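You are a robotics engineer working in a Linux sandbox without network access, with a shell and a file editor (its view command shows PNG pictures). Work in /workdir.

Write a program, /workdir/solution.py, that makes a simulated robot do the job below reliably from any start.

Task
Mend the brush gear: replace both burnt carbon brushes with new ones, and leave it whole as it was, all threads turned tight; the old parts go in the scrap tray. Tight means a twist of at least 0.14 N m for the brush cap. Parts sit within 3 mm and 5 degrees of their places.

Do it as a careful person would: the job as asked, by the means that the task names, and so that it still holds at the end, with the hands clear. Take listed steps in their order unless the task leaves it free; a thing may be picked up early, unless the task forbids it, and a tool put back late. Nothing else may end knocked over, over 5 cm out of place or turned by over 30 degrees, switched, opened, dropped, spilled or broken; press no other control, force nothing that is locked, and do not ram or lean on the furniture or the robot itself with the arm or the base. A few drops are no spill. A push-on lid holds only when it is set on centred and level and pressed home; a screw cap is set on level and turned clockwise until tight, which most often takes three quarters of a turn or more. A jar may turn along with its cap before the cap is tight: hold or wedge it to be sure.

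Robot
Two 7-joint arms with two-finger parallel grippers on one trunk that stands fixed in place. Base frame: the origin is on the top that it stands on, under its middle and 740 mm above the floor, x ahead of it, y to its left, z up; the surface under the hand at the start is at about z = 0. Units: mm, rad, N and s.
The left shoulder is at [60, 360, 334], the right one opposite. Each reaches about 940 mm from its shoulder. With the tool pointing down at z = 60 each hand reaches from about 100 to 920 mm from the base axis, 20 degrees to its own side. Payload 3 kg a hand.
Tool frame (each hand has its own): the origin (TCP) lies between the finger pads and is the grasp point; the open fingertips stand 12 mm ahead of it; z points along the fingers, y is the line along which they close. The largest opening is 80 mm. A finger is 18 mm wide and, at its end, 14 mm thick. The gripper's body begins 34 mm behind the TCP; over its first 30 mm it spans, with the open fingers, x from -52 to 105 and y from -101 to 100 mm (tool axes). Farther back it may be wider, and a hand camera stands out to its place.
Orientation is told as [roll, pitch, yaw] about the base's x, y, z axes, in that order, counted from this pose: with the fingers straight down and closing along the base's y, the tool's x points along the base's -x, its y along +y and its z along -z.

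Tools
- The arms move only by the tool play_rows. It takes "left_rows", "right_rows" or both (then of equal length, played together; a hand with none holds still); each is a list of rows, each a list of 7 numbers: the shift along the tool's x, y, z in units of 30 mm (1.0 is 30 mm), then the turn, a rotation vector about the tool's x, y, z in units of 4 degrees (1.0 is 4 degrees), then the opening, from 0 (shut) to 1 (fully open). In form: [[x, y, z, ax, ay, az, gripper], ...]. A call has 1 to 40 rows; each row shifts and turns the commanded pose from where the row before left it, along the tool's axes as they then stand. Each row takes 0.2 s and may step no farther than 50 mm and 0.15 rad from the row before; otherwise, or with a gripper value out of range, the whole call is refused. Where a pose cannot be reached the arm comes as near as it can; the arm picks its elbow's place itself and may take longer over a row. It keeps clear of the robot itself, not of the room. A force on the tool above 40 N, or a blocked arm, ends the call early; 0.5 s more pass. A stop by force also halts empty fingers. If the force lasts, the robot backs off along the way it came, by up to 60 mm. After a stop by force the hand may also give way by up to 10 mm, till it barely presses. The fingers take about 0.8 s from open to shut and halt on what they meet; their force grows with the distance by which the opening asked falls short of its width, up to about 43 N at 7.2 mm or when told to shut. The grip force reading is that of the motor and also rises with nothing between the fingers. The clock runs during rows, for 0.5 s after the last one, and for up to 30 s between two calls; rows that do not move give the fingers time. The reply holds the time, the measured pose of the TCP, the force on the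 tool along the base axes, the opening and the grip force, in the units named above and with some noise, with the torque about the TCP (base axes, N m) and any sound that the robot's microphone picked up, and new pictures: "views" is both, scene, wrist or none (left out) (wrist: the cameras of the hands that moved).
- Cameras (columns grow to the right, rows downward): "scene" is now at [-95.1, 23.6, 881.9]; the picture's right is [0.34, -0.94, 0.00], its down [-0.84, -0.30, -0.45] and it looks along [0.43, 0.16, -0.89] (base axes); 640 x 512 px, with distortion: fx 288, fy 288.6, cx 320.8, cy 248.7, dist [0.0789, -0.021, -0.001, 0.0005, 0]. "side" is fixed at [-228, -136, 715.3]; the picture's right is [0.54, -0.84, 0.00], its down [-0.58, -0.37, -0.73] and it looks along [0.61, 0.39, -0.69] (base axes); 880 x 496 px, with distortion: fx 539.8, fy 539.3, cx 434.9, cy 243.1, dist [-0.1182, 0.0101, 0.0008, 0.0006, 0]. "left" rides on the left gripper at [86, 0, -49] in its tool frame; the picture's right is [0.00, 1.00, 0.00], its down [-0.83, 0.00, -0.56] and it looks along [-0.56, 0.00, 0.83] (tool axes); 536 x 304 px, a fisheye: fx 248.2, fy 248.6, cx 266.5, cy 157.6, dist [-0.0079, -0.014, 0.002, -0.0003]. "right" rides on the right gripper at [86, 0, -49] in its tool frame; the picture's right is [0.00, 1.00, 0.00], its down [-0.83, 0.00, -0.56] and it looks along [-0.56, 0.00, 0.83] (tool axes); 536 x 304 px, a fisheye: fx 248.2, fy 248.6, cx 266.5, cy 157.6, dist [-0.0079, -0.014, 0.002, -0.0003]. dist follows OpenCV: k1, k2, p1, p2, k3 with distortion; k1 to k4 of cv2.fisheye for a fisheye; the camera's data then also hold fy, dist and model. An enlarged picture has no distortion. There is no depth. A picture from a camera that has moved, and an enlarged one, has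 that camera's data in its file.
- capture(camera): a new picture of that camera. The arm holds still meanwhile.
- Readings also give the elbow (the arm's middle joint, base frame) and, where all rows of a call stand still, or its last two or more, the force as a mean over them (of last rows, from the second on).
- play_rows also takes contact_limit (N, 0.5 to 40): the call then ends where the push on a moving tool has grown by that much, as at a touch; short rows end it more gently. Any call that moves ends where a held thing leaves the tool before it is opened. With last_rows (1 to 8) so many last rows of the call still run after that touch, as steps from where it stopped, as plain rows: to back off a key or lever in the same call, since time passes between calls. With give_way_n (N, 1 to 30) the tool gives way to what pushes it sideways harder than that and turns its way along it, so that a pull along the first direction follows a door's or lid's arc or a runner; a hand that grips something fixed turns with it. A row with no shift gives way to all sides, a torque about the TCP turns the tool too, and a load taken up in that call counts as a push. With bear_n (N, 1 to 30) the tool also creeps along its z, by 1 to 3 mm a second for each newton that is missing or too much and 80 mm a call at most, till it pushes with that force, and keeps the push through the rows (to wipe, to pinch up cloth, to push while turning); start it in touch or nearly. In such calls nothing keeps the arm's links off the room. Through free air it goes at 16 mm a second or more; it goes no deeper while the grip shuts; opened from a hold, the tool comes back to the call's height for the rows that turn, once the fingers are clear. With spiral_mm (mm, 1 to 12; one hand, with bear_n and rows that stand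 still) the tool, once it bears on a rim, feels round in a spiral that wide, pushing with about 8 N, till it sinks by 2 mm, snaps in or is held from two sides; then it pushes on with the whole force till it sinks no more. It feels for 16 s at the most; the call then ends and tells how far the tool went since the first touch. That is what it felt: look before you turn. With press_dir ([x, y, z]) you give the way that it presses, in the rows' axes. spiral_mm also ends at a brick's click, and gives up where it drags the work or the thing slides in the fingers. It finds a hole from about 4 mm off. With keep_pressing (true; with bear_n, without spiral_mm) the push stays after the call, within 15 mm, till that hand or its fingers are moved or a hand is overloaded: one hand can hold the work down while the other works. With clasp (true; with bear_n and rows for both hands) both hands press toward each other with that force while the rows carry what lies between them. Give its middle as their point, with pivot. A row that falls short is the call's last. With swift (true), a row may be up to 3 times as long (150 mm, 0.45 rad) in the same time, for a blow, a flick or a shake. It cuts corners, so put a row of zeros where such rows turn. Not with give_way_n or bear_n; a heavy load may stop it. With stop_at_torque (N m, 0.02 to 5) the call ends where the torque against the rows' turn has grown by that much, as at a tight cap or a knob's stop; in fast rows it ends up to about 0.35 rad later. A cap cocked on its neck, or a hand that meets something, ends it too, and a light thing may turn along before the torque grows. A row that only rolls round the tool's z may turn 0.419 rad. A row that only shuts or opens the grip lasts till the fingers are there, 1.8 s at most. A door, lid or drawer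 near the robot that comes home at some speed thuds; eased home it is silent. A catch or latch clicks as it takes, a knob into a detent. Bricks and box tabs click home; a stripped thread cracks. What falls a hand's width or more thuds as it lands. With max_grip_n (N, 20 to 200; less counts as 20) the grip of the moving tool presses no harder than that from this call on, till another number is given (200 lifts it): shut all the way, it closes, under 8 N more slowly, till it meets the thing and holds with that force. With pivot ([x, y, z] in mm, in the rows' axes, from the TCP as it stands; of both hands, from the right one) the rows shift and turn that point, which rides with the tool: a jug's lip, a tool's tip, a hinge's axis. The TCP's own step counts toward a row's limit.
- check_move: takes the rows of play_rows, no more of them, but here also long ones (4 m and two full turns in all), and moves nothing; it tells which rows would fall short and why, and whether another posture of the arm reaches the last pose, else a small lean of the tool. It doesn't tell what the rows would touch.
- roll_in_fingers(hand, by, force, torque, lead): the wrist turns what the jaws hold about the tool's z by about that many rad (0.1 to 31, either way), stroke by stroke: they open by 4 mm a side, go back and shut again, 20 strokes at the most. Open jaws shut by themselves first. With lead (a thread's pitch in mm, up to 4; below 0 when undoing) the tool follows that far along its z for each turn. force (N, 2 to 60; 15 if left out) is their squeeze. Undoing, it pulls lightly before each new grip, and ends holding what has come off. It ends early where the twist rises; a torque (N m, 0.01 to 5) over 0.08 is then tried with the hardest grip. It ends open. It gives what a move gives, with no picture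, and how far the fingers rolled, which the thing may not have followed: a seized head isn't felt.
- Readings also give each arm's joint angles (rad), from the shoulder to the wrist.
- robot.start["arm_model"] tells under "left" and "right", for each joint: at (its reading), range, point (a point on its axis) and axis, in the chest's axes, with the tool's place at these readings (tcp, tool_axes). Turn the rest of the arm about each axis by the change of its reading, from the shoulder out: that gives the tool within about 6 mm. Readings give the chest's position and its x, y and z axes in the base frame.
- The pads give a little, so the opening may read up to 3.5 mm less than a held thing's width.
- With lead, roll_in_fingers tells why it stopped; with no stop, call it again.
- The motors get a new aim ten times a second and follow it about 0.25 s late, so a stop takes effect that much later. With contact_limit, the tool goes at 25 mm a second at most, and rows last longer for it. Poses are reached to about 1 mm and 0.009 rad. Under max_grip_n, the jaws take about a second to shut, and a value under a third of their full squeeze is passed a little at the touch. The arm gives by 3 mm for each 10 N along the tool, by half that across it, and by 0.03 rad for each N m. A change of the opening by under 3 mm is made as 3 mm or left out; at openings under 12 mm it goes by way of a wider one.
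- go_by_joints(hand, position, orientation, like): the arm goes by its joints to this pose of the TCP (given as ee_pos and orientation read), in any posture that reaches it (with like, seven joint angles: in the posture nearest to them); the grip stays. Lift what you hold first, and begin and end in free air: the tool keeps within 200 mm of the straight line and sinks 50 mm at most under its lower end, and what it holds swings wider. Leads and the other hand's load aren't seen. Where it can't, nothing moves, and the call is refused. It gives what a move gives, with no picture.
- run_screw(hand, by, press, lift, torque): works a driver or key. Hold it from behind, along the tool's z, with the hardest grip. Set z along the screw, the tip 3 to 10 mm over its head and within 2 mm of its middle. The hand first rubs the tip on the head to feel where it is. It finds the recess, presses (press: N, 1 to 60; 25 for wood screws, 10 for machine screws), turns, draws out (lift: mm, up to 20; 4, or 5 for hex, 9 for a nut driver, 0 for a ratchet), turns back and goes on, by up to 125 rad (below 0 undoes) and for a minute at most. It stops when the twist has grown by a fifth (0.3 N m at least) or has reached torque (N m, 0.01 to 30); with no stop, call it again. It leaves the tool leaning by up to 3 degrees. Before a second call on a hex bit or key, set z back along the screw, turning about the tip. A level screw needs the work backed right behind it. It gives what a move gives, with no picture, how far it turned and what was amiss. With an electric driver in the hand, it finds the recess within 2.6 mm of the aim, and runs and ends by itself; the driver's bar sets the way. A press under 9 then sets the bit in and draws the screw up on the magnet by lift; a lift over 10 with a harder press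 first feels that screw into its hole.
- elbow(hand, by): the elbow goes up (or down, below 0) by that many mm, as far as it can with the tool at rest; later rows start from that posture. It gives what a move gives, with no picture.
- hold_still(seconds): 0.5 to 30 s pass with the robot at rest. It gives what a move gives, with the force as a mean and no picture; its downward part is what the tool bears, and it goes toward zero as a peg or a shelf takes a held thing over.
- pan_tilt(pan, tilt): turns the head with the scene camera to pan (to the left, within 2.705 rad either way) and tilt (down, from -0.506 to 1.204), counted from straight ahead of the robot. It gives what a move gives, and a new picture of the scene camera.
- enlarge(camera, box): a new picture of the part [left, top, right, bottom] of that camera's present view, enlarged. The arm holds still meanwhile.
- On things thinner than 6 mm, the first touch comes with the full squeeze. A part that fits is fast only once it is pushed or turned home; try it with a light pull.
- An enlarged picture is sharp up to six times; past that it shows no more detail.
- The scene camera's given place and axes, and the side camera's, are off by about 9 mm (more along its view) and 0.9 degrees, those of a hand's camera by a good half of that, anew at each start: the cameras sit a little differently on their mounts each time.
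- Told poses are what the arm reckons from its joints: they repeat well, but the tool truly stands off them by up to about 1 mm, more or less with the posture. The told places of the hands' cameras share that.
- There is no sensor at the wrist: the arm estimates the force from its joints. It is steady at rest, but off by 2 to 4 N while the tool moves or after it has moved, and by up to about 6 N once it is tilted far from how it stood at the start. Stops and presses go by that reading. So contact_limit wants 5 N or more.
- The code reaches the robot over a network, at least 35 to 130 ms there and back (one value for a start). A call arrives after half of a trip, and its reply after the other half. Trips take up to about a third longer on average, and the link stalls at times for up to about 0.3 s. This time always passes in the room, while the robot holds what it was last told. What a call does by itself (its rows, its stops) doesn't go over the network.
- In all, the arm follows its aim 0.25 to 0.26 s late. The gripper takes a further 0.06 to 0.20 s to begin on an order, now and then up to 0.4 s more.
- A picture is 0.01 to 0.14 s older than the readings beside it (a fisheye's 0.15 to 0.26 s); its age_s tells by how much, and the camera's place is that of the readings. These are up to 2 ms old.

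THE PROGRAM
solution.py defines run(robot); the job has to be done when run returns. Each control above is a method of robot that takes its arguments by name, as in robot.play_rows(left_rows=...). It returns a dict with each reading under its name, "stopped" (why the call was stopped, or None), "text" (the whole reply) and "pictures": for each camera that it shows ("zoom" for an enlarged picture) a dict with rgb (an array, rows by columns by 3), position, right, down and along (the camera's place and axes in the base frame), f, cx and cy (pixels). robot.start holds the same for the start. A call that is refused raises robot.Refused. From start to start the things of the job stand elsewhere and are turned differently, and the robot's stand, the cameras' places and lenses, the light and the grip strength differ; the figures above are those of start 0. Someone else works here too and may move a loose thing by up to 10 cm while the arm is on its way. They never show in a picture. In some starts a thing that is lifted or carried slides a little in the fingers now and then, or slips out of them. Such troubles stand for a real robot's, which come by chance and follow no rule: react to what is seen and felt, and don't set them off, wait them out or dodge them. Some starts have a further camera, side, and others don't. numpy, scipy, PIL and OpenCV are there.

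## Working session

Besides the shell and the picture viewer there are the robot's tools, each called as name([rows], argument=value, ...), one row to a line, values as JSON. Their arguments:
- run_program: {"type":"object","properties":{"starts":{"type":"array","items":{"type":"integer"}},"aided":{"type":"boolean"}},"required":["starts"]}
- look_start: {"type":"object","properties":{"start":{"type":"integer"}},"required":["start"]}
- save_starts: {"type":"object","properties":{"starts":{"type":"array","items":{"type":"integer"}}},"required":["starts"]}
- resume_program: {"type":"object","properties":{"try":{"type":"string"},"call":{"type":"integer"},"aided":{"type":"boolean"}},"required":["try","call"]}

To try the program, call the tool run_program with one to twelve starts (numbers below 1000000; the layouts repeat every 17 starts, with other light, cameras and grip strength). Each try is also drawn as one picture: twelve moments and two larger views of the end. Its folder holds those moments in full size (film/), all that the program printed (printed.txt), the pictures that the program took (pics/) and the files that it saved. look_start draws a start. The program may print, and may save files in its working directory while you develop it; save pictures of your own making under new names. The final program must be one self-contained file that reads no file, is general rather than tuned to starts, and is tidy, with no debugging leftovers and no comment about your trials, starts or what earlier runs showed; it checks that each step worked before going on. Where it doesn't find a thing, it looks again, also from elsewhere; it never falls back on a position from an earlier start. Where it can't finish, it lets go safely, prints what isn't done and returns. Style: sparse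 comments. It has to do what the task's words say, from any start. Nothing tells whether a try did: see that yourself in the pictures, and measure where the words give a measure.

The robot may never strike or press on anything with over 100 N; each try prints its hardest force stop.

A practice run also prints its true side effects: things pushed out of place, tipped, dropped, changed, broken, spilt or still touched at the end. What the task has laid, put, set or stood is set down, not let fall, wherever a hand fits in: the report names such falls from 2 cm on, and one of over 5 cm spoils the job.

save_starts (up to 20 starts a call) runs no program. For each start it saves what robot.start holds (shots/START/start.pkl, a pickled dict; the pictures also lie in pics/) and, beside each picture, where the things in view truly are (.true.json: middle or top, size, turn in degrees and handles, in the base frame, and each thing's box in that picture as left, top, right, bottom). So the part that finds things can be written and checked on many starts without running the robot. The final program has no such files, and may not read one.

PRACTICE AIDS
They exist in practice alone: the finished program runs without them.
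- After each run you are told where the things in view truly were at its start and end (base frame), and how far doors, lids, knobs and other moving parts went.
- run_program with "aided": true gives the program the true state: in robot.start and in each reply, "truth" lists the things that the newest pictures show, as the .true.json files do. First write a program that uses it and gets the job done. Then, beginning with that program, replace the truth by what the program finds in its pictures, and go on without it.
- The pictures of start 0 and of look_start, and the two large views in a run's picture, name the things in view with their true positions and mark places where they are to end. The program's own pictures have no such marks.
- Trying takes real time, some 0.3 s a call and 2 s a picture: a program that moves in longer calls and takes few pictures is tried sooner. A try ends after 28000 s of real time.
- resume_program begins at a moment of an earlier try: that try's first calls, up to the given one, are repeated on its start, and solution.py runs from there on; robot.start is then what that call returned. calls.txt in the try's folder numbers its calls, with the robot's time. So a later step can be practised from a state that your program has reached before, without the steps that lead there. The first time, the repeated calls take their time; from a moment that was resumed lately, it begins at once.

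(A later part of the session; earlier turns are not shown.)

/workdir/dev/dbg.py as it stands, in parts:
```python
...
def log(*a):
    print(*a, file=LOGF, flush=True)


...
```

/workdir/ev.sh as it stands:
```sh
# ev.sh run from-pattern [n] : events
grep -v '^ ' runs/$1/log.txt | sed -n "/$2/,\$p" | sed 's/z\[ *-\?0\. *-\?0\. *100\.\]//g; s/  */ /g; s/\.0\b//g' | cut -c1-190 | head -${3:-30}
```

```bash
cd /workdir && cat > mv.sh <<'E'
# mv.sh run t0 t1 : all lines between two times
awk -v a=$2 -v b=$3 '/^  t/{t=substr($1,2)+0} t>=a&&t<=b' runs/$1/log.txt | grep -v '^    seed\|^  File\|^    [a-rt-z~^]' | sed 's/z\[ *-\?0\. *-\?0\. *100\.\]//g; s/  */ /g; s/\.0\b//g; s/(right hand)//; s/(the readings are from after the stop)//; s/hardest press.*: /HP /; s/tz[-0-9.]* //; s/contact_limit/cl/' | cut -c1-${4:-200}
E
echo 12; bash mv.sh 022_start12 66 90; echo 16; bash mv.sh 022_start16 226 232.3;  bash mv.sh 022_start16 248 256; echo 8; bash mv.sh 022_start8 128 134
```

```text
12
 t67.2 n2 p[405.5 158.2 14.5] y229 p-12 w19.3 f[ 0.4 0.3 -0.8] e[ 288. -175. 477.] {'max_grip_n': 200}
 t70.2 n7 p[406.1 158.4 56.8] y229 p-12 w19.3 f[ 1.3 1. -2.2] e[ 280. -186. 501.] 
 t74.8 n19 p[141.1 185.1 42.1] y139 p-12.2 w19.3 f[ 1.7 -0.2 0.9] e[ 164. -149. 561.] 
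 t76.2 n4 p[141.4 184.4 26.4] y139 p-12.2 w19.3 f[2.1 0.7 0.6] e[ 166. -140. 551.] {'cl': 8}
 t78.7 n16 p[140.5 185.3 14.4] y139 p-12.2 w19.3 f[ 1.1 0.7 -0.4] e[ 168. -133. 543.] {'cl': 6} stopped in row 10 : the force on the tool changed by as much as was asked
 t79.7 n1 p[140.5 185.3 14.3] y139 p-12.2 w37.3 f[ 0.6 0.7 -0.8] e[ 168. -133. 543.] 
 t80.9 n3 p[146.5 179. 53.3] y139 p-12.2 w37.3 f[ 1.6 0.3 -2.4] e[ 164. -159. 569.] 
NOTE grips 1
 t83.5 n9 p[171.1 159.5 62.7] y139.3 p-26 w44.3 f[ 0.6 -0.2 -1. ] e[ 215. -193. 568.] heard: pop stopped in row 9 : the force on the tool passed its limit at 40 N 
Traceback (most recent call last):
<run_path>.Blocked: the arm cannot get to where it is needed

 t85.1 n1 p[171. 159.4 62.6] y139.3 p-26 w62.3 f[ 1.1 0.4 -1.1] e[ 216. -193. 567.] heard: snap
 t87.7 n10 p[169.7 158.3 260. ] y139.3 p-26 w62.3 f[-0.6 -0.2 -3.7] e[ 74. -284. 651.] 
16
 t227.2 n1 p[324.4 -24.6 73.4] y90.4 p0 w35.7 f[-0.7 2.5 -1. ] e[ 168. -256. 624.] 
 t228.8 n6 p[326. -25. 59.4] y90.4 p0 w35.3 f[ 0.4 -0.9 1.4] e[ 180. -247. 616.] {'cl': 12} stopped in row 5 : the force on the tool changed by as much as was asked
 t229.8 n1 p[325.5 -24.8 59.2] y90.4 p0 w30.4 f[ 0.3 1.5 -0.3] e[ 180. -247. 616.] 
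 t230.8 n2 p[325.1 -25.1 99.5] y90.4 p0 w30.4 f[0.5 2.5 0.2] e[ 149. -271. 635.] 
NOTE LOST the fingers cannot get round a new brush
 t232.2 n1 p[325.2 -25.1 99.1] y90.4 p0 w80.2 f[ 0.9 2.5 -1.6] e[ 149. -271. 635.] 
LOST new brush [324.9 -24.9 23. ] yaw0.4 TRUE [326, -24, 23] yaw0 tilt0 
 t252.4 n23 p[325.4 -24.3 91.8] y104.7 p0 w39.9 f[0.6 1.6 0.4] e[ 155. -266. 632.] 
GLANCE 154 new brush [324.8 -24.5 23. ] yaw-0.3 -> [325.3 -24.7 23. ] yaw0.7 0.70 TRUE [326, -24, 23] yaw0 tilt0
 t254.1 n1 p[324.7 -24.7 74. ] y105.7 p0 w39.9 f[-0.5 1.8 -0.1] e[ 169. -256. 624.] 
8
 t129.1 n1 p[264.8 39.7 129.2] y-27.2 p-0 w58 f[ 0.7 2. -0.4] e[ 113. -261. 641.] 
 t130.9 n6 p[267.5 45.3 116.1] y-27.2 p-0 w56.2 f[3. 6.8 0. ] e[ 121. -249. 635.] {'cl': 12} stopped in row 6 : the force on the tool changed by as much as was asked
 t131.7 n1 p[267.4 45.2 116.2] y-27.2 p-0 w56.2 f[ 2.8 6.9 -0.2] e[ 121. -249. 635.] 
 t132.7 n2 p[266.2 43.1 154.7] y-27.2 p-0 w56 f[ 0.7 0.7 -2.5] e[ 103. -278. 647.] 
NOTE LOST the fingers cannot get round a brush cap
 t133.9 n1 p[266.3 43.2 155.7] y-27.2 p-0 w80 f[ 0.9 1.9 -4.9] e[ 103. -278. 647.] 
LOST brush cap [264.8 39.7 94. ] yaw45.1 TRUE [265, 39, 94] yaw-135 tilt0 
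```

```bash
cd /workdir && bash mv.sh 022_start14 48 62; bash ev.sh 022_start14 'FOUND' 32 | grep -v 'on seat\|^LOST\|NOTE grips'
```

```text
 t48.8 n12 p[397.1 198.3 62.1] y82 p12 w44.2 f[-1.2 0.4 1.1] e[ 192. -112. 501.] 
GLANCE 31 new brush [397.4 200.5 6. ] yaw82 z[14. 99. 0.] -> [397.2 199.1 6. ] yaw82.6 z[13. 99. 0.] 0.66 TRUE [399, 200, 6] yaw-172 tilt90
 t50.5 n1 p[396.4 193.3 45.3] y82.6 p12 w44.2 f[-0.7 0.5 2.7] e[ 194. -110. 496.] 
 t52.5 n7 p[395.6 186.9 15.1] y82.6 p12 w44.2 f[-2.3 0.5 3.3] e[ 199. -105. 483.] {'cl': 12}
 t53.8 n2 p[395.6 187. 15. ] y82.6 p12 w19.2 f[-2.2 0.9 2.7] e[ 199. -105. 483.] {'max_grip_n': 200}
 t56.2 n3 p[395.5 186.7 26.9] y82.6 p12 w19.2 f[-0.5 0.4 0.7] e[ 197. -108. 490.] 
 t59.4 n24 p[348. 263.8 63.5] y168.6 p12.4 w0 f[ 0.4 -0.2 2.1] e[ 189. -111. 502.] stopped in row 13 : the held thing left the tool
NOTE LOST a part has slipped from the fingers
 t61 n1 p[348.1 263.7 63.3] y168.6 p12.4 w80 f[ 0. -0.4 2.4] e[ 189. -111. 502.] 
LOST new brush [336.1 266.2 54.4] yaw-27 z[-98. 20. -1.] TRUE [399, 200, 6] yaw-172 tilt90 
FOUND new brush [309.6 236.9 6. ] yaw159.1 z[-93. 36. 0.] TRUE [310, 235, 9] yaw-112 tilt90 
GLANCE 54 new brush [309.6 236.9 6. ] yaw159.1 z[-93. 36. 0.] -> [308.5 233.6 6. ] yaw158.4 z[-93. 37. 0.] 0.33 TRUE [310, 235, 9] yaw-112 tilt90
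NOTE LOST a new brush is not in its place
FOUND new brush [309.5 235. 6. ] yaw159 z[-93. 36. 0.] TRUE [310, 235, 9] yaw-112 tilt90 
GLANCE 74 new brush [309.5 235. 6. ] yaw159 z[-93. 36. 0.] -> [314.4 236.4 10. ] yaw-111.6 z[-93. 37. 0.] 0.22 TRUE [310, 235, 9] yaw-112 tilt90
NOTE LOST a new brush is not in its place
FOUND new brush [309.5 235. 6. ] yaw158.3 z[-93. 37. 0.] TRUE [310, 235, 9] yaw-112 tilt90 
GLANCE 92 new brush [309.5 235. 6. ] yaw158.3 z[-93. 37. 0.] -> [308.3 237. 6. ] yaw168.3 z[-98. 20. 0.] 0.35 TRUE [310, 235, 9] yaw-112 tilt90
NOTE LOST a part has slipped from the fingers
GLANCE 112 new brush [289.1 293.5 6. ] yaw-124.1 z[-56. -83. 0.] -> [288.7 293.8 6. ] yaw-123.8 z[-56. -83. 0.] 0.65 TRUE [290, 293, 6] yaw56 tilt90
FOUND new brush [288.7 293.8 6. ] yaw-123.8 z[-56. -83. 0.] TRUE [290, 293, 6] yaw56 tilt90 
GLANCE 115 new brush [288.7 293.8 6. ] yaw-123.8 z[-56. -83. 0.] -> [287.9 292.8 6. ] yaw-123.3 z[-55. -84. 0.] 0.66 TRUE [290, 293, 6] yaw56 tilt90
STEP taking off the guard 215.4 call 131
SITS 134 guard [-0.1 -0.2 -0. ] 0.97 0.81 [288.7 63.5 -0. ] TRUE [290, 64, 104] yaw-135 tilt0
STEP unscrewing cap 1 239.8 call 145
SITS 148 brush cap [-0.3 0.1 -0. ] 0.61 0.50 [313.3 88.5 94. ] TRUE [315, 88, 94] yaw-135 tilt0
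STEP unscrewing cap 2 293.7 call 173
SITS 176 brush cap [-0.6 0.1 -0. ] 0.76 0.50 [263.5 39. 94. ] TRUE [265, 39, 94] yaw-135 tilt0
STEP scrapping burnt brush 1 353.5 call 201
SITS 204 burnt brush [-0. -0.8 -0. ] 0.63 0.48 [313.5 87.6 81. ] TRUE [315, 88, 81] yaw-135 tilt0
NOTE LOST the fingers cannot get round a burnt brush
```

```bash
cd /workdir; wc -l dev/{geo,fit,shapes,coarse,calib,sight,room,arm,dbg,hand,job,dbg_end}.py; cat dev/geo.py dev/arm.py
```

```text
  132 dev/geo.py
  149 dev/fit.py
   43 dev/shapes.py
   34 dev/coarse.py
   26 dev/calib.py
  163 dev/sight.py
  132 dev/room.py
  197 dev/arm.py
  124 dev/dbg.py
  376 dev/hand.py
  302 dev/job.py
   11 dev/dbg_end.py
 1689 total
import contextlib
import copy
import functools
import math
import re

import cv2
import numpy as np
from scipy.optimize import least_squares
from scipy.spatial.transform import Rotation

UP = np.array([0.0, 0.0, 1.0])
DOWN0 = np.diag([-1.0, 1.0, -1.0])
rad = math.radians


def rotvec(v):
    return cv2.Rodrigues(np.asarray(v, float))[0]


def rot_z(a):
    return rotvec([0, 0, a])


def vec(*xyz):
    return np.array(xyz, float)


def wrap(a, period=2 * math.pi):
    return (a + period / 2) % period - period / 2


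def ramp(x, zero, one):
    return np.clip((x - zero) / (one - zero), 0, 1)


class Pose:
    def __init__(self, p, R):
        self.p, self.R = np.array(p, float), np.array(R, float)

    def __call__(self, pts):
        return np.asarray(pts, float) @ self.R.T + self.p

    def __mul__(self, other):
        return Pose(self(other.p), self.R @ other.R)

    def local(self, pts):
        return (np.asarray(pts, float) - self.p) @ self.R

    def inv(self):
        return Pose(-self.R.T @ self.p, self.R.T)

    def moved(self, shift):
        return Pose(self.p + shift, self.R)

    @property
    def yaw(self):
        return math.atan2(self.R[1, 0], self.R[0, 0])


def flat(x, y, z, yaw):
    return Pose((x, y, z), rot_z(yaw))


def camera_pose(pic):
    axes = np.column_stack([pic["right"], pic["down"], pic["along"]])
    return Pose(pic["position"], Rotation.from_matrix(axes).as_matrix())


class View:
    """An enlarged picture with its camera; `mount` is how the camera sits off its told place."""

    def __init__(self, pic, mount=None):
        self.pic = pic
        self.told, self.f, self.c = camera_pose(pic), pic["f"], vec(pic["cx"], pic["cy"])
        self.mount = np.zeros(6) if mount is None else mount
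        self.soft = cv2.GaussianBlur(np.asarray(pic["rgb"], np.float32), (0, 0), 0.9) + 2
        self.h, self.w = self.soft.shape[:2]
        self.clear = np.pad(np.ones((self.h - 4, self.w - 4), np.float32), 2)
        level = cv2.GaussianBlur(self.soft.mean(-1), (0, 0), 3)[..., None] + 0.2 * np.median(self.soft)
        self.slope = np.dstack([np.gradient(self.soft, axis=1), np.gradient(self.soft, axis=0)]) / level
        self.depth, self.colour, self.levels = np.full((self.h, self.w), 1e4, np.float32), {}, {1: self}
        self.grain = max(0.006, np.percentile(np.linalg.norm(self.slope[..., :3], axis=-1), 45))

    def coarser(self, scale):
        """The same view with about `scale` times as many pixels a side."""
        k = 2 ** -round(-math.log2(min(scale, 1)))
        if k not in self.levels:
            def shrink(img, how=cv2.INTER_AREA):
                return cv2.resize(img, None, fx=k, fy=k, interpolation=how)

            cx, cy = (self.c + 0.5) * k - 0.5
            small = View({**self.pic, "rgb": shrink(self.pic["rgb"]), "f": self.f * k, "cx": cx, "cy": cy}, self.mount)
            small.told = self.told
            small.clear *= shrink(self.clear) > 0.99
            small.depth = shrink(self.depth, cv2.INTER_NEAREST)
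            small.colour = {name: shrink(img) for name, img in self.colour.items()}
            self.levels[k] = small
        return self.levels[k]

    @property
    def pose(self):
        return self.told * Pose(self.mount[:3], rotvec(self.mount[3:]))

    def project(self, pts, pose=None):
        q = (pose or self.pose).local(pts)
        return np.clip(q[..., :2] / np.maximum(q[..., 2:], 1e-3) * self.f + self.c, -1e4, 1e4)

    def shows(self, pts):
        """Pixels of some points, and whether neither a finger nor a known thing hides them."""
        px = self.project(pts)
        return px, (sample(self.clear, px) > 0.99) & (self.pose.local(pts)[..., 2] < sample(self.depth, px) + 4)

    def cover(self, pts):
        hull = cv2.convexHull(self.project(pts).astype(np.int32))
        cv2.fillConvexPoly(self.clear, hull, 0)
        cv2.polylines(self.clear, [hull], True, 0, 5)


def sample(img, px, how=cv2.INTER_LINEAR):
    shape = px.shape[:-1]
    m = px.reshape(-1, 2).astype(np.float32)
    pad = 1024 - len(m) % 1024
    m = np.vstack([m, np.zeros((pad, 2), np.float32)]).reshape(-1, 1024, 2)
    out = cv2.remap(img, m, None, how, borderMode=cv2.BORDER_REPLICATE)
    out = out.reshape(-1, *img.shape[2:])
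    return out[:len(out) - pad].reshape(*shape, *img.shape[2:])


def grid(x0, x1, y0, y1, step, z):
    x, y = np.meshgrid(np.arange(x0, x1, step), np.arange(y0, y1, step), indexing="ij")
    return np.stack([x, y, np.full(x.shape, z)], -1).astype(float)


WRIST = vec(0, 0, -210)
FINGER = np.array([(x, y, z) for x in (-10, 10) for y, z in ((0, 13), (15, 13), (50, -34), (8, -34), (0, -10))], float)


class Trouble(Exception):
    """The job cannot go on."""


class Lost(Trouble):
    """A thing is not where it should be: gone from its place or from the fingers."""


class Blocked(Trouble):
    """The arm has not got to where it was sent."""


def tool(goal):
    """Tool pose of a goal [x, y, z, yaw, pitch]; a positive pitch raises the camera's side."""
    return Pose(goal[:3], rot_z(goal[3]) @ rotvec([0, goal[4], 0]) @ DOWN0)


def shifted(goal, shift):
    return np.r_[goal[:3] + shift, goal[3:]]


def backed(goal, by):
    return shifted(goal, -by * tool(goal).R[:, 2])


class Arm:
    def __init__(self, robot, side):
        self.robot, self.side = robot, side
        model = robot.start["arm_model"][side]
        self.shoulder, self.height = vec(*model["point"][0][:2]), robot.start["chest position"][2]
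        self.roll_range = model["range"][6]
        self.mount, self.holding = np.zeros(6), False
        self.read(robot.start)
        self.axes = self.at.R
        pic = robot.start["pictures"][side]
        self.lens = self.at.inv() * camera_pose(pic)
        self.lens_f, self.lens_centre, self.frame = pic["f"], vec(pic["cx"], pic["cy"]), vec(*pic["rgb"].shape[1::-1])
        self.opening = 80.0

    def read(self, reply):
        turn = Rotation.from_euler("xyz", reply[self.side + "_orientation"]).as_matrix()
        self.at = Pose(reply[self.side + "_ee_pos"], turn @ DOWN0)
        self.width = reply[self.side + "_width"]
        self.force = vec(*reply[self.side + "_force"])
        self.torque = vec(*reply[self.side + "_wrist_torque"])
        self.elbow = vec(*reply[self.side + "_elbow"])
        self.joints = reply[self.side + "_joint angles"]
        self.reply = reply
        return reply

    def heading(self, p):
        return math.atan2(p[1] - self.shoulder[1], p[0] - self.shoulder[0])

    def mid_yaw(self, p):
        return self.heading(p) - np.mean(self.roll_range)

    def goal(self, p, yaw, pitch=0.0):
        mid = self.mid_yaw(p)
        return np.r_[p, mid + wrap(yaw - mid), pitch]

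    def goal_of(self, pose):
        R = pose.R @ DOWN0
        return self.goal(pose.p, math.atan2(-R[0, 1], R[1, 1]), math.atan2(-R[2, 0], R[2, 2]))

    def roll_margin(self, goal):
        return np.ptp(self.roll_range) / 2 - abs(goal[3] - self.mid_yaw(goal))

    def strain(self, goal):
        """By about how many mm a goal takes the wrist too far out, or too near the robot's pole or an arm's foot."""
        wrist = tool(goal)(WRIST)
        way = wrist[:2] - self.shoulder
        far = math.hypot(*way)
        off_pole = way @ (self.shoulder[::-1] * [1, -1]) / far * np.sign(self.shoulder[1])
        return max(0, 140 - off_pole, 240 - math.dist(wrist[:2], self.shoulder * [1, -1]), 330 - far,
                   math.hypot(far, wrist[2] - self.height) - 770, 50 - 100 * self.roll_margin(goal))

    @property
    def here(self):
        goal = self.goal_of(Pose(self.at.p, self.axes))
        near = self.heading(self.at.p) - self.joints[6]
        goal[3] = near + wrap(goal[3] - near)
        return goal

    def rows(self, goals, step=45.0, turn=0.14, pause=0):
        rows, last, pose = [], self.here, Pose(self.at.p, self.axes)
        for goal in goals:
            d = goal - last
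            if goal is not goals[-1] and np.abs(d * [1, 1, 1, 50, 50]).max() < 0.5:
                continue
            count = math.ceil(max(np.linalg.norm(d[:3]) / step, np.hypot(*d[3:]) / turn, 1e-6))
            for i in range(1, count + 1):
                nxt = tool(last + d * i / count)
                hop = pose.inv() * nxt
                spin = Rotation.from_matrix(hop.R).as_rotvec()
                rows.append([*(hop.p / 30), *(spin / rad(4)), self.opening / 80])
                pose = nxt
            last = goal
            rows += self.still(pause)
        return rows

    def play(self, rows, **options):
        """Plays rows; returns why they were stopped, or None."""
        rows = np.array(rows, float).tolist()
        for i in range(0, len(rows), 40):
            part = rows[i:i + 40]
            stopped = self.read(self.robot.play_rows(**{self.side + "_rows": part}, **options))["stopped"]
            for row in part:
                self.axes = self.axes @ rotvec(vec(*row[3:6]) * rad(4))
            off = Rotation.from_matrix(self.axes.T @ self.at.R).magnitude()
            if off > 0.03 or "now the measured one" in self.reply["text"]:
                self.axes = self.at.R
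            trace(self, part, options)
            if self.holding and self.width < 5:
                self.holding = False
                raise Lost("a part has slipped from the fingers")
            if stopped:
                return stopped
        return None

    def shortfalls(self, *goals):
        """For each row of a way through some goals, whether the arm would fall short of it."""
        if min(self.roll_margin(goal) for goal in goals) < -0.3:
            return [True]
        rows = np.array(self.rows(goals, 150.0, 0.7)).tolist()
        try:
            short = self.robot.check_move(**{self.side + "_rows": rows}).get(self.side + " hand would fall short", "")
        except self.robot.Refused:
            return [True]
        trace_short(goals, short)
        return [str(i + 1) in re.findall(r"\d+", short.split("(")[0]) for i in range(len(rows))]

    def go(self, *goals, step=45.0, **options):
        return self.play(self.rows(goals, step), **options)

    def elbow_is_out(self):
        shoulder = np.r_[self.shoulder, self.height]
        line = self.at(WRIST) - shoulder
        plane, upright_plane = np.cross(line, self.elbow - shoulder), np.cross(line, UP)
        return plane @ upright_plane < 0.7 * np.linalg.norm(plane) * np.linalg.norm(upright_plane)

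    def reach(self, *goals, within=4.0):
        """Goes through free air and makes sure that it has arrived."""
        rows, stopped = self.rows(goals, pause=1), None
        # An elbow that has swung out round the robot's body would meet the wall: it is raised bit by bit.
        while rows and not stopped and self.elbow_is_out():
            self.read(self.robot.elbow(hand=self.side, by=300))
            stopped = self.play([rows.pop(0)])
        stopped = stopped or self.play(rows)
        for _ in range(2):
            off = abs(self.here - goals[-1])
            if not stopped and (np.linalg.norm(off[:3]) > within / 2 or off[3:].max() > 0.02):
                stopped = self.play(self.rows(goals[-1:], pause=1))
        if stopped or np.linalg.norm(self.at.p - goals[-1][:3]) > within:
            raise Blocked("the arm cannot get to where it is needed")

    def still(self, count=1):
        return [[0, 0, 0, 0, 0, 0, self.opening / 80]] * count

    def open(self, opening):
        self.holding = False
        if abs(opening - self.opening) > 1:
            self.opening = min(opening, 80.0)
            self.play(self.still())

    def shut(self, narrowest, widest, force=200):
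        self.opening = 0.0
        self.play(self.still(2), max_grip_n=force)
        if not narrowest - 3.5 < self.width < widest + 3.5:
            raise Lost("the fingers have missed a part")
        self.holding = True

    def roll(self, angle, lead=0.0, rate=0.41, **options):
        """Turns the tool about its own axis, clockwise as seen from behind, following a thread's lead."""
        count = math.ceil(abs(angle) / rate)
        row = [0, 0, lead * angle / FULL / count / 30, 0, 0, angle / count / rad(4), self.opening / 80]
        return self.play([row] * count, **options)

    def look(self, at=None, size=0.0):
        """An enlarged picture of the hand's camera: wide, or of what lies within `size` of a point."""
        middle, half = self.lens_centre, 150.0
        if at is not None:
            q = (self.at * self.lens * Pose(self.mount[:3], rotvec(self.mount[3:]))).local(at)
            off = np.hypot(q[0], q[1]) + 1e-6
            middle = middle + self.lens_f * math.atan2(off, q[2]) * q[:2] / off
            half = np.clip(self.lens_f * math.atan(size / np.linalg.norm(q)), 45, half)
        middle = np.clip(middle, half, self.frame - half)
        box = np.r_[middle - half, middle + half].round().astype(int).tolist()
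        view = View(self.robot.enlarge(camera=self.side, box=box)["pictures"]["zoom"], self.mount)
        for side in (-1, 1):
            view.cover(self.at((FINGER + [0, self.width / 2, 0]) * [1, side, 1]))
        return view
```

```bash
cd /workdir; cat dev/hand.py
```

```text
CLEAR, HOVER = 14.0, 48.0
APPROACH = [(40, -200, 340, 90), (0, 0, 340, 0)]
RING = [(0, 0, 230, yaw) for yaw in (-80, 5, 95, 185)]
BEYOND = [(230, 90, 290, 170), (130, 150, 290, 60)]
FURTHER = [(-20, 190, 290, -60), (-120, 60, 290, 100), (330, 150, 290, 20), (200, 260, 290, 0), (-150, -80, 340, 0)]


def upright(pose):
    return pose.R[2, 2] > 0.9


def squared(R, way):
    """The nearest orientation that has one of its axes along `way`."""
    axis = max([*R.T, *-R.T], key=lambda a: a @ way)
    return Rotation.align_vectors([way], [axis])[0].as_matrix() @ R


def aligned(pose, was):
    """Of two poses that look alike, half a turn apart, the one nearer to how the thing was."""
    return pose if pose.R[:, 0] @ was.R[:, 0] >= 0 else pose * flat(0, 0, 0, HALF)


def spanned(thing, goal):
    """How wide a thing is between the jaws at a goal."""
    pts = tool(goal).local(thing.pose(thing.kind.skin))
    return 2 * abs(pts[(abs(pts[:, 0]) < 13) & (pts[:, 2] < 14), 1]).max(initial=0)


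def leeway(gap, goal):
    return min(gap(backed(goal, back)) for back in (0, 15, 30))


def apart(one, other):
    return np.linalg.norm((one - other) * [1, 1, 1, 40, 40])


class Handler:
    """Finds, takes, carries and sets down loose things with one hand."""

    def __init__(self, robot):
        self.robot, self.arm = robot, Arm(robot, "right")
        self.room = self.held = self.grip = self.askew = None

    @property
    def load(self):
        return None if self.held is None else self.grip(self.held.kind.skin)

    def route(self, goal, *then):
        """Goals that lead over everything to a goal, from which the arm can go on to `then`; or None."""
        arm, here = self.arm, self.arm.here
        gap = self.room.gauge(max(arm.width, arm.opening), self.load, margin=6)
        hub = np.r_[self.room.gear([40, 20, 200]), (here[3] + goal[3]) / 2, 0]
        leave, enter = (shifted(end, way * min(1, 100 / (np.linalg.norm(way) + 1)))
                        for end in (here, goal) for way in [(hub - end)[:3] * [1, 1, 0]])
        misses = 0
        for via in ([], [leave, enter], [np.r_[here[:3], goal[3:]]], [np.r_[goal[:3], here[3:]]],
                    [leave], [enter], [leave, hub, enter]):
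            stops, path = [here, *via, goal], []
            for leg in np.array(list(zip(stops, stops[1:]))):
                leg[:, 2] = leg[:, 2].max()
                line = np.linspace(*leg, 2 + int(np.abs((leg[1] - leg[0]) * [1, 1, 1, 110, 110]).max() / 9))
                path += [shifted(end, max(0, CLEAR - min(map(gap, line))) * UP) for end in leg[:1]]
                path += [np.r_[leg[1, :2], path[-1][2], leg[1, 3:]]]
            if max(stop[2] for stop in path) < 400:
                short = arm.shortfalls(*path, goal, *then)
                if not any(short):
                    return path + [goal]
                misses += short[-1]
                if misses > 1:
                    break
        return None

    def travel(self, goal):
        """Lifts what is held clear, and goes to a goal; where the arm is blocked, once more higher up."""
        arm = self.arm
        if self.held:
            rise = 12 - self.room.gauge(arm.width, self.load)(arm.here)
            if rise > 2:
                arm.go(shifted(arm.here, rise * UP), step=6)
        for last_try in (False, True):
            path = self.route(goal)
            if path is None:
                raise Trouble("there is no way to where the hand is needed")
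            try:
                return arm.reach(*path)
            except Blocked:
                if last_try:
                    raise
                arm.go(shifted(arm.here, 70 * UP), step=20)

    def shots(self, frame, stations):
        """Wide views from those of some stations (x, y, z, yaw in a frame) that the arm can reach."""
        views = []
        for *at, yaw in stations:
            goal = self.arm.goal(frame(at), frame.yaw + rad(yaw))
            path = self.route(goal) if self.room else None if any(self.arm.shortfalls(goal)) else [goal]
            if path:
                self.arm.reach(*path, within=60)
                views.append(self.look())
        return views

    def look(self, at=None, size=0.0):
        view = self.arm.look(at, size)
        if self.held:
            view.cover(self.arm.at(self.load))
        return view

    def glance(self, kind, pose, span, but=None):
        """Looks from where the hand is for a thing near a pose; returns where it is, or None."""
        box = pose(kind.corners)
        views = self.room.prepare([self.look(box.mean(0), 1.3 * kind.size + span + 15)], but)
        found, score = match(views, kind, pose.p * [1, 1, 0], box[:, 2].min(), span)
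        trace_glance(self, kind, pose, found, score)
        unmoved = but is not None and score > 0 and np.linalg.norm(found.p - pose.p) < 3
        return aligned(found, pose) if score > (0.15 if unmoved else SURE if kind is TRAY else 0.36) else None

    def look_closely(self, kind, pose):
        """Goes to see whether a thing really rests about there."""
        arm, box = self.arm, pose(kind.corners)
        for turn in (0, 80, -80):
            yaw = arm.heading(pose.p) + rad(turn)
            for back in (40, 110):
                at = np.r_[box.mean(0)[:2], box[:, 2].max()] + rot_z(yaw) @ [-back, 0, 70 + kind.size + back / 2]
                path = self.route(arm.goal(at, yaw, -rad(back - 40) / 4))
                if path:
                    arm.reach(*path, within=30)
                    found = self.glance(kind, pose, 12)
                    if found:
                        return found
                    break
        return None

    def pick_out(self, views, kind, middle, radius, count):
        """Poses of up to `count` things in some views; doubtful ones are looked at closely."""
        poses = []
        for pose, score in search(self.room.prepare(views), kind, self.room, middle, radius, count):
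            if len(poses) < count:
                pose = pose if score > SURE else self.look_closely(kind, pose)
                if pose is not None and all(np.linalg.norm(pose.p - other.p) > 11 for other in poses):
                    poses.append(pose)
        return poses

    def on_seat(self, views, thing):
        """The pose at which some views show a thing on or just above its seat, or None."""
        shifts = np.outer(np.arange(0, 13, 2), UP)
        score = rate(self.room.prepare(views, thing), thing.kind, thing.seat, shifts)
        trace_note("on seat", score.max(), score.argmax())
        return thing.seat.moved(shifts[score.argmax()]) if score.max() > 0.36 else None

    def find(self, thing):
        """Looks for a thing that has got away, first round where it was and then everywhere."""
        arm, gear = self.arm, self.room.gear
        was, thing.pose = thing.pose or arm.at * self.grip, None
        if self.held is thing:
            self.held = None
        if self.held is None:
            arm.open(80)
        trace_pose("lost", self, thing.kind, was)
        around = [(-50, 0, 250, 0), (-30, -40, 250, 100), (-30, 40, 250, -80)]
        rounds = [(flat(*was.p[:2], 0, arm.heading(was.p)), around, was.p, 200),
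                  (gear, RING[::3] + BEYOND + APPROACH[::-1], gear([60, 60, 0]), 420), (gear, FURTHER, gear([60, 60, 0]), 480)]
        views = []
        for frame, stations, middle, radius in rounds:
            views += self.shots(frame, stations)
            seated = thing.seat and views and self.on_seat(views, thing)
            for pose in [seated] if seated else self.pick_out(views, thing.kind, middle, radius, 1):
                thing.pose = aligned(pose, was)
                trace_pose("found", self, thing.kind, thing.pose)
                return
        raise Trouble(f"a {thing.kind.name} cannot be found")

    def level_grips(self, thing, dearest=math.inf):
        """Grips from above, as (cost, goal); those that take a thing askew only serve to move it."""
        arm, kind, pose = self.arm, thing.kind, thing.pose
        if kind.round:
            yaws = [(0, arm.mid_yaw(pose.p) + rad(turn)) for turn in range(-120, 121, 30)]
        else:
            most = 0 if kind is GUARD else 45 if upright(pose) else 30
            yaws = [(axis / 2 + 4 * bool(skew) + abs(skew) / 30, math.atan2(side[1], side[0]) + rad(turn + skew))
                    for axis, side in enumerate(pose.R.T[:2]) if kind.widths[axis] and abs(side[2]) < 0.3
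                    for turn in (90, -90) for skew in range(-most, most + 1, 15)]
        if upright(pose):
            places = [(0, pose([0, 0, kind.hold]))]
        else:
            z = max(pose.p[2], pose(kind.corners)[:, 2].min() + 15.5)
            places = [(abs(along) / 12, np.r_[pose([0, 0, along])[:2], z]) for along in range(-16, 17, 4)]
        return [(total, arm.goal(at, yaw, rad(pitch)))
                for more, at in places for cost, yaw in yaws for pitch in (0, 12, -12, 25, -25, 35, -35)
                if (total := cost + more + abs(pitch) / 8) < dearest]

    def square_grips(self, thing):
        return self.level_grips(thing, 1)

    def slanted_grips(self, thing):
        """The grips that let the wrist stand a lying thing on its foot."""
        kind, pose = thing.kind, thing.pose
        at = np.r_[pose([0, 0, kind.corners[:, 2].max() - 6])[:2], max(pose.p[2], pose(kind.corners)[:, 2].min() + 16.5)]
        top = math.atan2(pose.R[1, 2], pose.R[0, 2])
        return [(0, self.arm.goal(at, top, rad(50))), (0, self.arm.goal(at, top + HALF, rad(-28)))]

    def plan_grip(self, thing, grips):
        """The handiest of some grips that has room and is in reach, with the way there and the opening."""
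        arm, ranked = self.arm, []
        gauge = functools.cache(lambda opening: self.room.gauge(opening, but=thing))
        for cost, goal in grips(thing):
            for play in (24, 12) if arm.roll_margin(goal) > -0.1 else ():
                opening = 2 * round(spanned(thing, goal) / 2) + play
                gap = leeway(gauge(opening), goal)
                if gap > 0.5:
                    cost += (play < 20) + max(0, 8 - gap) / 16 + arm.strain(goal) / 40
                    ranked.append((cost + 0.1 * abs(goal[3] - arm.here[3]), goal, opening))
                    break
        trace_note("grips", len(ranked))
        for _, goal, opening in sorted(ranked, key=lambda r: r[0])[:40]:
            path = self.route(backed(goal, HOVER), goal)
            if path:
                return path, goal, opening
        return None

    def take(self, thing, grips):
        """Grips a thing after a last look at it; False if none of the grips will do."""
        arm = self.arm
        for _ in range(4):
            plan = self.plan_grip(thing, grips)
            if plan is None:
                return False
            path, planned, arm.opening = plan
            arm.reach(*path)
            was, pose = thing.pose, self.glance(thing.kind, thing.pose, 12, thing)
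            if pose is None:
                break
            thing.pose = pose
            if upright(pose) == upright(was):
                goal = min((goal for _, goal in grips(thing)), key=lambda goal: apart(goal, planned))
                if apart(goal, planned) < 6:
                    self.seize(thing, goal)
                    return True
        raise Lost(f"a {thing.kind.name} is not in its place")

    def seize(self, thing, goal):
        arm, kind, width = self.arm, thing.kind, spanned(thing, goal)
        try:
            arm.go(backed(goal, 30))
            if arm.go(goal, step=5, contact_limit=12) or np.linalg.norm(arm.at.p - goal[:3]) > 3:
                raise Lost(f"the fingers cannot get round a {kind.name}")
            arm.shut(min(filter(None, kind.widths)), width)
        except Lost:
            self.let_go(width)
            raise
        grip = arm.at.inv() * thing.pose
        # The jaws centre and square what they shut on, unless it jams on its corners.
        self.askew = not kind.round and not -3.5 < arm.width - kind.widths[abs(grip.R[1, :2]).argmax()] < 1
        R = grip.R if kind.round or self.askew else squared(grip.R, vec(0, 1, 0))
        self.held, self.grip, thing.pose = thing, Pose(grip.p * [1, 0, 1], R), None

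    def let_go(self, width, back=40):
        self.arm.open(width + 18)
        self.held = None
        self.arm.go(backed(self.arm.here, back), step=20)

    def goal_for(self, pose):
        return self.arm.goal_of(pose * self.grip.inv())

    def hover(self, pose, height):
        """Brings the held thing over a pose and looks at it; returns the view, or None if it has slid in the fingers."""
        arm, kind = self.arm, self.held.kind
        self.travel(shifted(self.goal_for(pose), height * UP))
        view = arm.look(arm.at(self.load).mean(0), 1.3 * kind.size + 22)
        paint(view, self.room.tint)
        own = copy.copy(view)
        own.told, own.levels = arm.at.inv() * view.told, {1: own}
        grip = in_hand(own, kind, self.grip)
        trace_grip(self, grip or self.grip, grip is None)
        if grip is None:
            return None
        self.grip = grip
        view.cover(arm.at(self.load))
        return view

    def set_down(self, pose):
        """Lowers the held thing till it bears at a pose and lets go; False if something is in the way."""
        arm, thing, goal = self.arm, self.held, self.goal_for(pose)
        self.travel(shifted(goal, 28 * UP))
        if not arm.go(shifted(goal, 12 * UP), step=4, contact_limit=8):
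            arm.go(shifted(goal, -12 * UP), step=1.5, contact_limit=6)
        if arm.at.p[2] > goal[2] + 18:
            self.room.bound[np.linalg.norm((self.room.cells - pose.p)[..., :2], axis=-1) < thing.kind.size] = LOW
            return False
        thing.pose = pose
        self.let_go(arm.width)
        return True

    def table_places(self):
        """Open places on the table, as (cost, place); those near the gear with room round them cost least."""
        size = min(self.held.kind.size, 25)
        pts, room = self.room.open_places()
        cost = np.linalg.norm(pts - self.room.gear([0, 80, 0]), axis=1) - 3 * np.minimum(room, size + 30)
        good = (room > size + 12) & (pts[:, 0] > 80) & (cost < 350)
        return list(zip(cost[good], pts[good]))

    def spots(self, places, rest, next_grips):
        """Resting poses for the held thing, the handiest first, with room to let go and for one of the next grips."""
        arm, kind, here = self.arm, self.held.kind, self.arm.here
        gap, room_for = self.room.gauge(arm.width + 24, margin=3), self.room.gauge(0, self.load, margin=9)
        next_gap = self.room.gauge(max(filter(None, kind.widths)) + 24, margin=6)
        yaws = here[3] + np.radians(np.arange(0, 360, 30)) - self.goal_for(kind.resting(0, 0, 0, 0, rest))[3]
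        options = [(cost + 10 * arm.strain(goal) + 8 * abs(goal[3] - here[3]), pose, goal) for cost, at in places
                   for pose in (kind.resting(*at, yaw, rest) for yaw in yaws) for goal in [self.goal_for(pose)]]
        for _, pose, goal in sorted(options, key=lambda option: option[0]):
            if arm.roll_margin(goal) > 0.1 and gap(goal) > -1.5 and room_for(goal) > -3:
                if next_grips is None or any(arm.strain(grip) < 20 and leeway(next_gap, grip) > 1.5
                                             for _, grip in next_grips(Thing(kind, pose))):
                    yield pose, goal

    def park(self, next_grips, rest=ON_END, places=None):
        """Sets the held thing down at the best of some places that will do; by default on the open table."""
        tried = []
        for _ in range(5):
            for pose, goal in self.spots(places or self.table_places(), rest, next_grips):
                if len(tried) < 30 and all(apart(goal, other) > 20 for other in tried):
                    tried.append(goal)
                    if self.route(shifted(goal, 28 * UP), goal, backed(goal, HOVER)):
                        if self.set_down(pose):
                            return
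                        break
        raise Trouble(f"there is no room to set a {self.held.kind.name} down")

    def as_held(self):
        """The way of resting that is nearest to how the held thing hangs."""
        return squared((self.arm.at * self.grip).R, UP)

    def turn_up(self, thing):
        """Stands a lying thing up or, where the hand has no room for that, lays it where it has."""
        if self.take(thing, self.slanted_grips):
            self.park(self.square_grips)
        elif self.take(thing, self.level_grips):
            self.park(self.slanted_grips, self.as_held())
        else:
            return False
        return True

    def fetch(self, thing, lean=0.0):
        """Takes a thing upright in a hand that leans by `lean` at most, setting it down in between if need be."""
        for _ in range(6):
            if not (self.take(thing, self.level_grips) if upright(thing.pose) else self.turn_up(thing)):
                raise Trouble(f"the hand cannot get at a {thing.kind.name}")
            if self.held:
                if not self.askew and abs(self.arm.here[4]) < lean + 0.05:
                    return
                self.park(self.square_grips)
        raise Trouble(f"a {thing.kind.name} cannot be taken squarely")

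    def insist(self, thing, action):
        """Does something with a thing; whenever the thing gets away, finds it and begins again."""
        for _ in range(6):
            try:
                return action()
            except Lost as why:
                trace_note("LOST", why)
                self.find(thing)
        raise Trouble(f"a {thing.kind.name} keeps getting away")

    def give_up(self):
        """Sets down what is held, if need be right where it is, and takes the hand away."""
        arm = self.arm
        with contextlib.suppress(Trouble, self.robot.Refused):
            if arm.holding:
                self.park(None, self.as_held())
        with contextlib.suppress(Trouble, self.robot.Refused):
            if arm.holding:
                arm.go(np.r_[arm.at.p[:2], 12, arm.here[3:]], step=4, contact_limit=6)
        with contextlib.suppress(Trouble, self.robot.Refused):
            arm.open(max(arm.opening, arm.width + 18))
            arm.go(shifted(arm.here, max(0, 260 - arm.at.p[2]) * UP), step=20)
```

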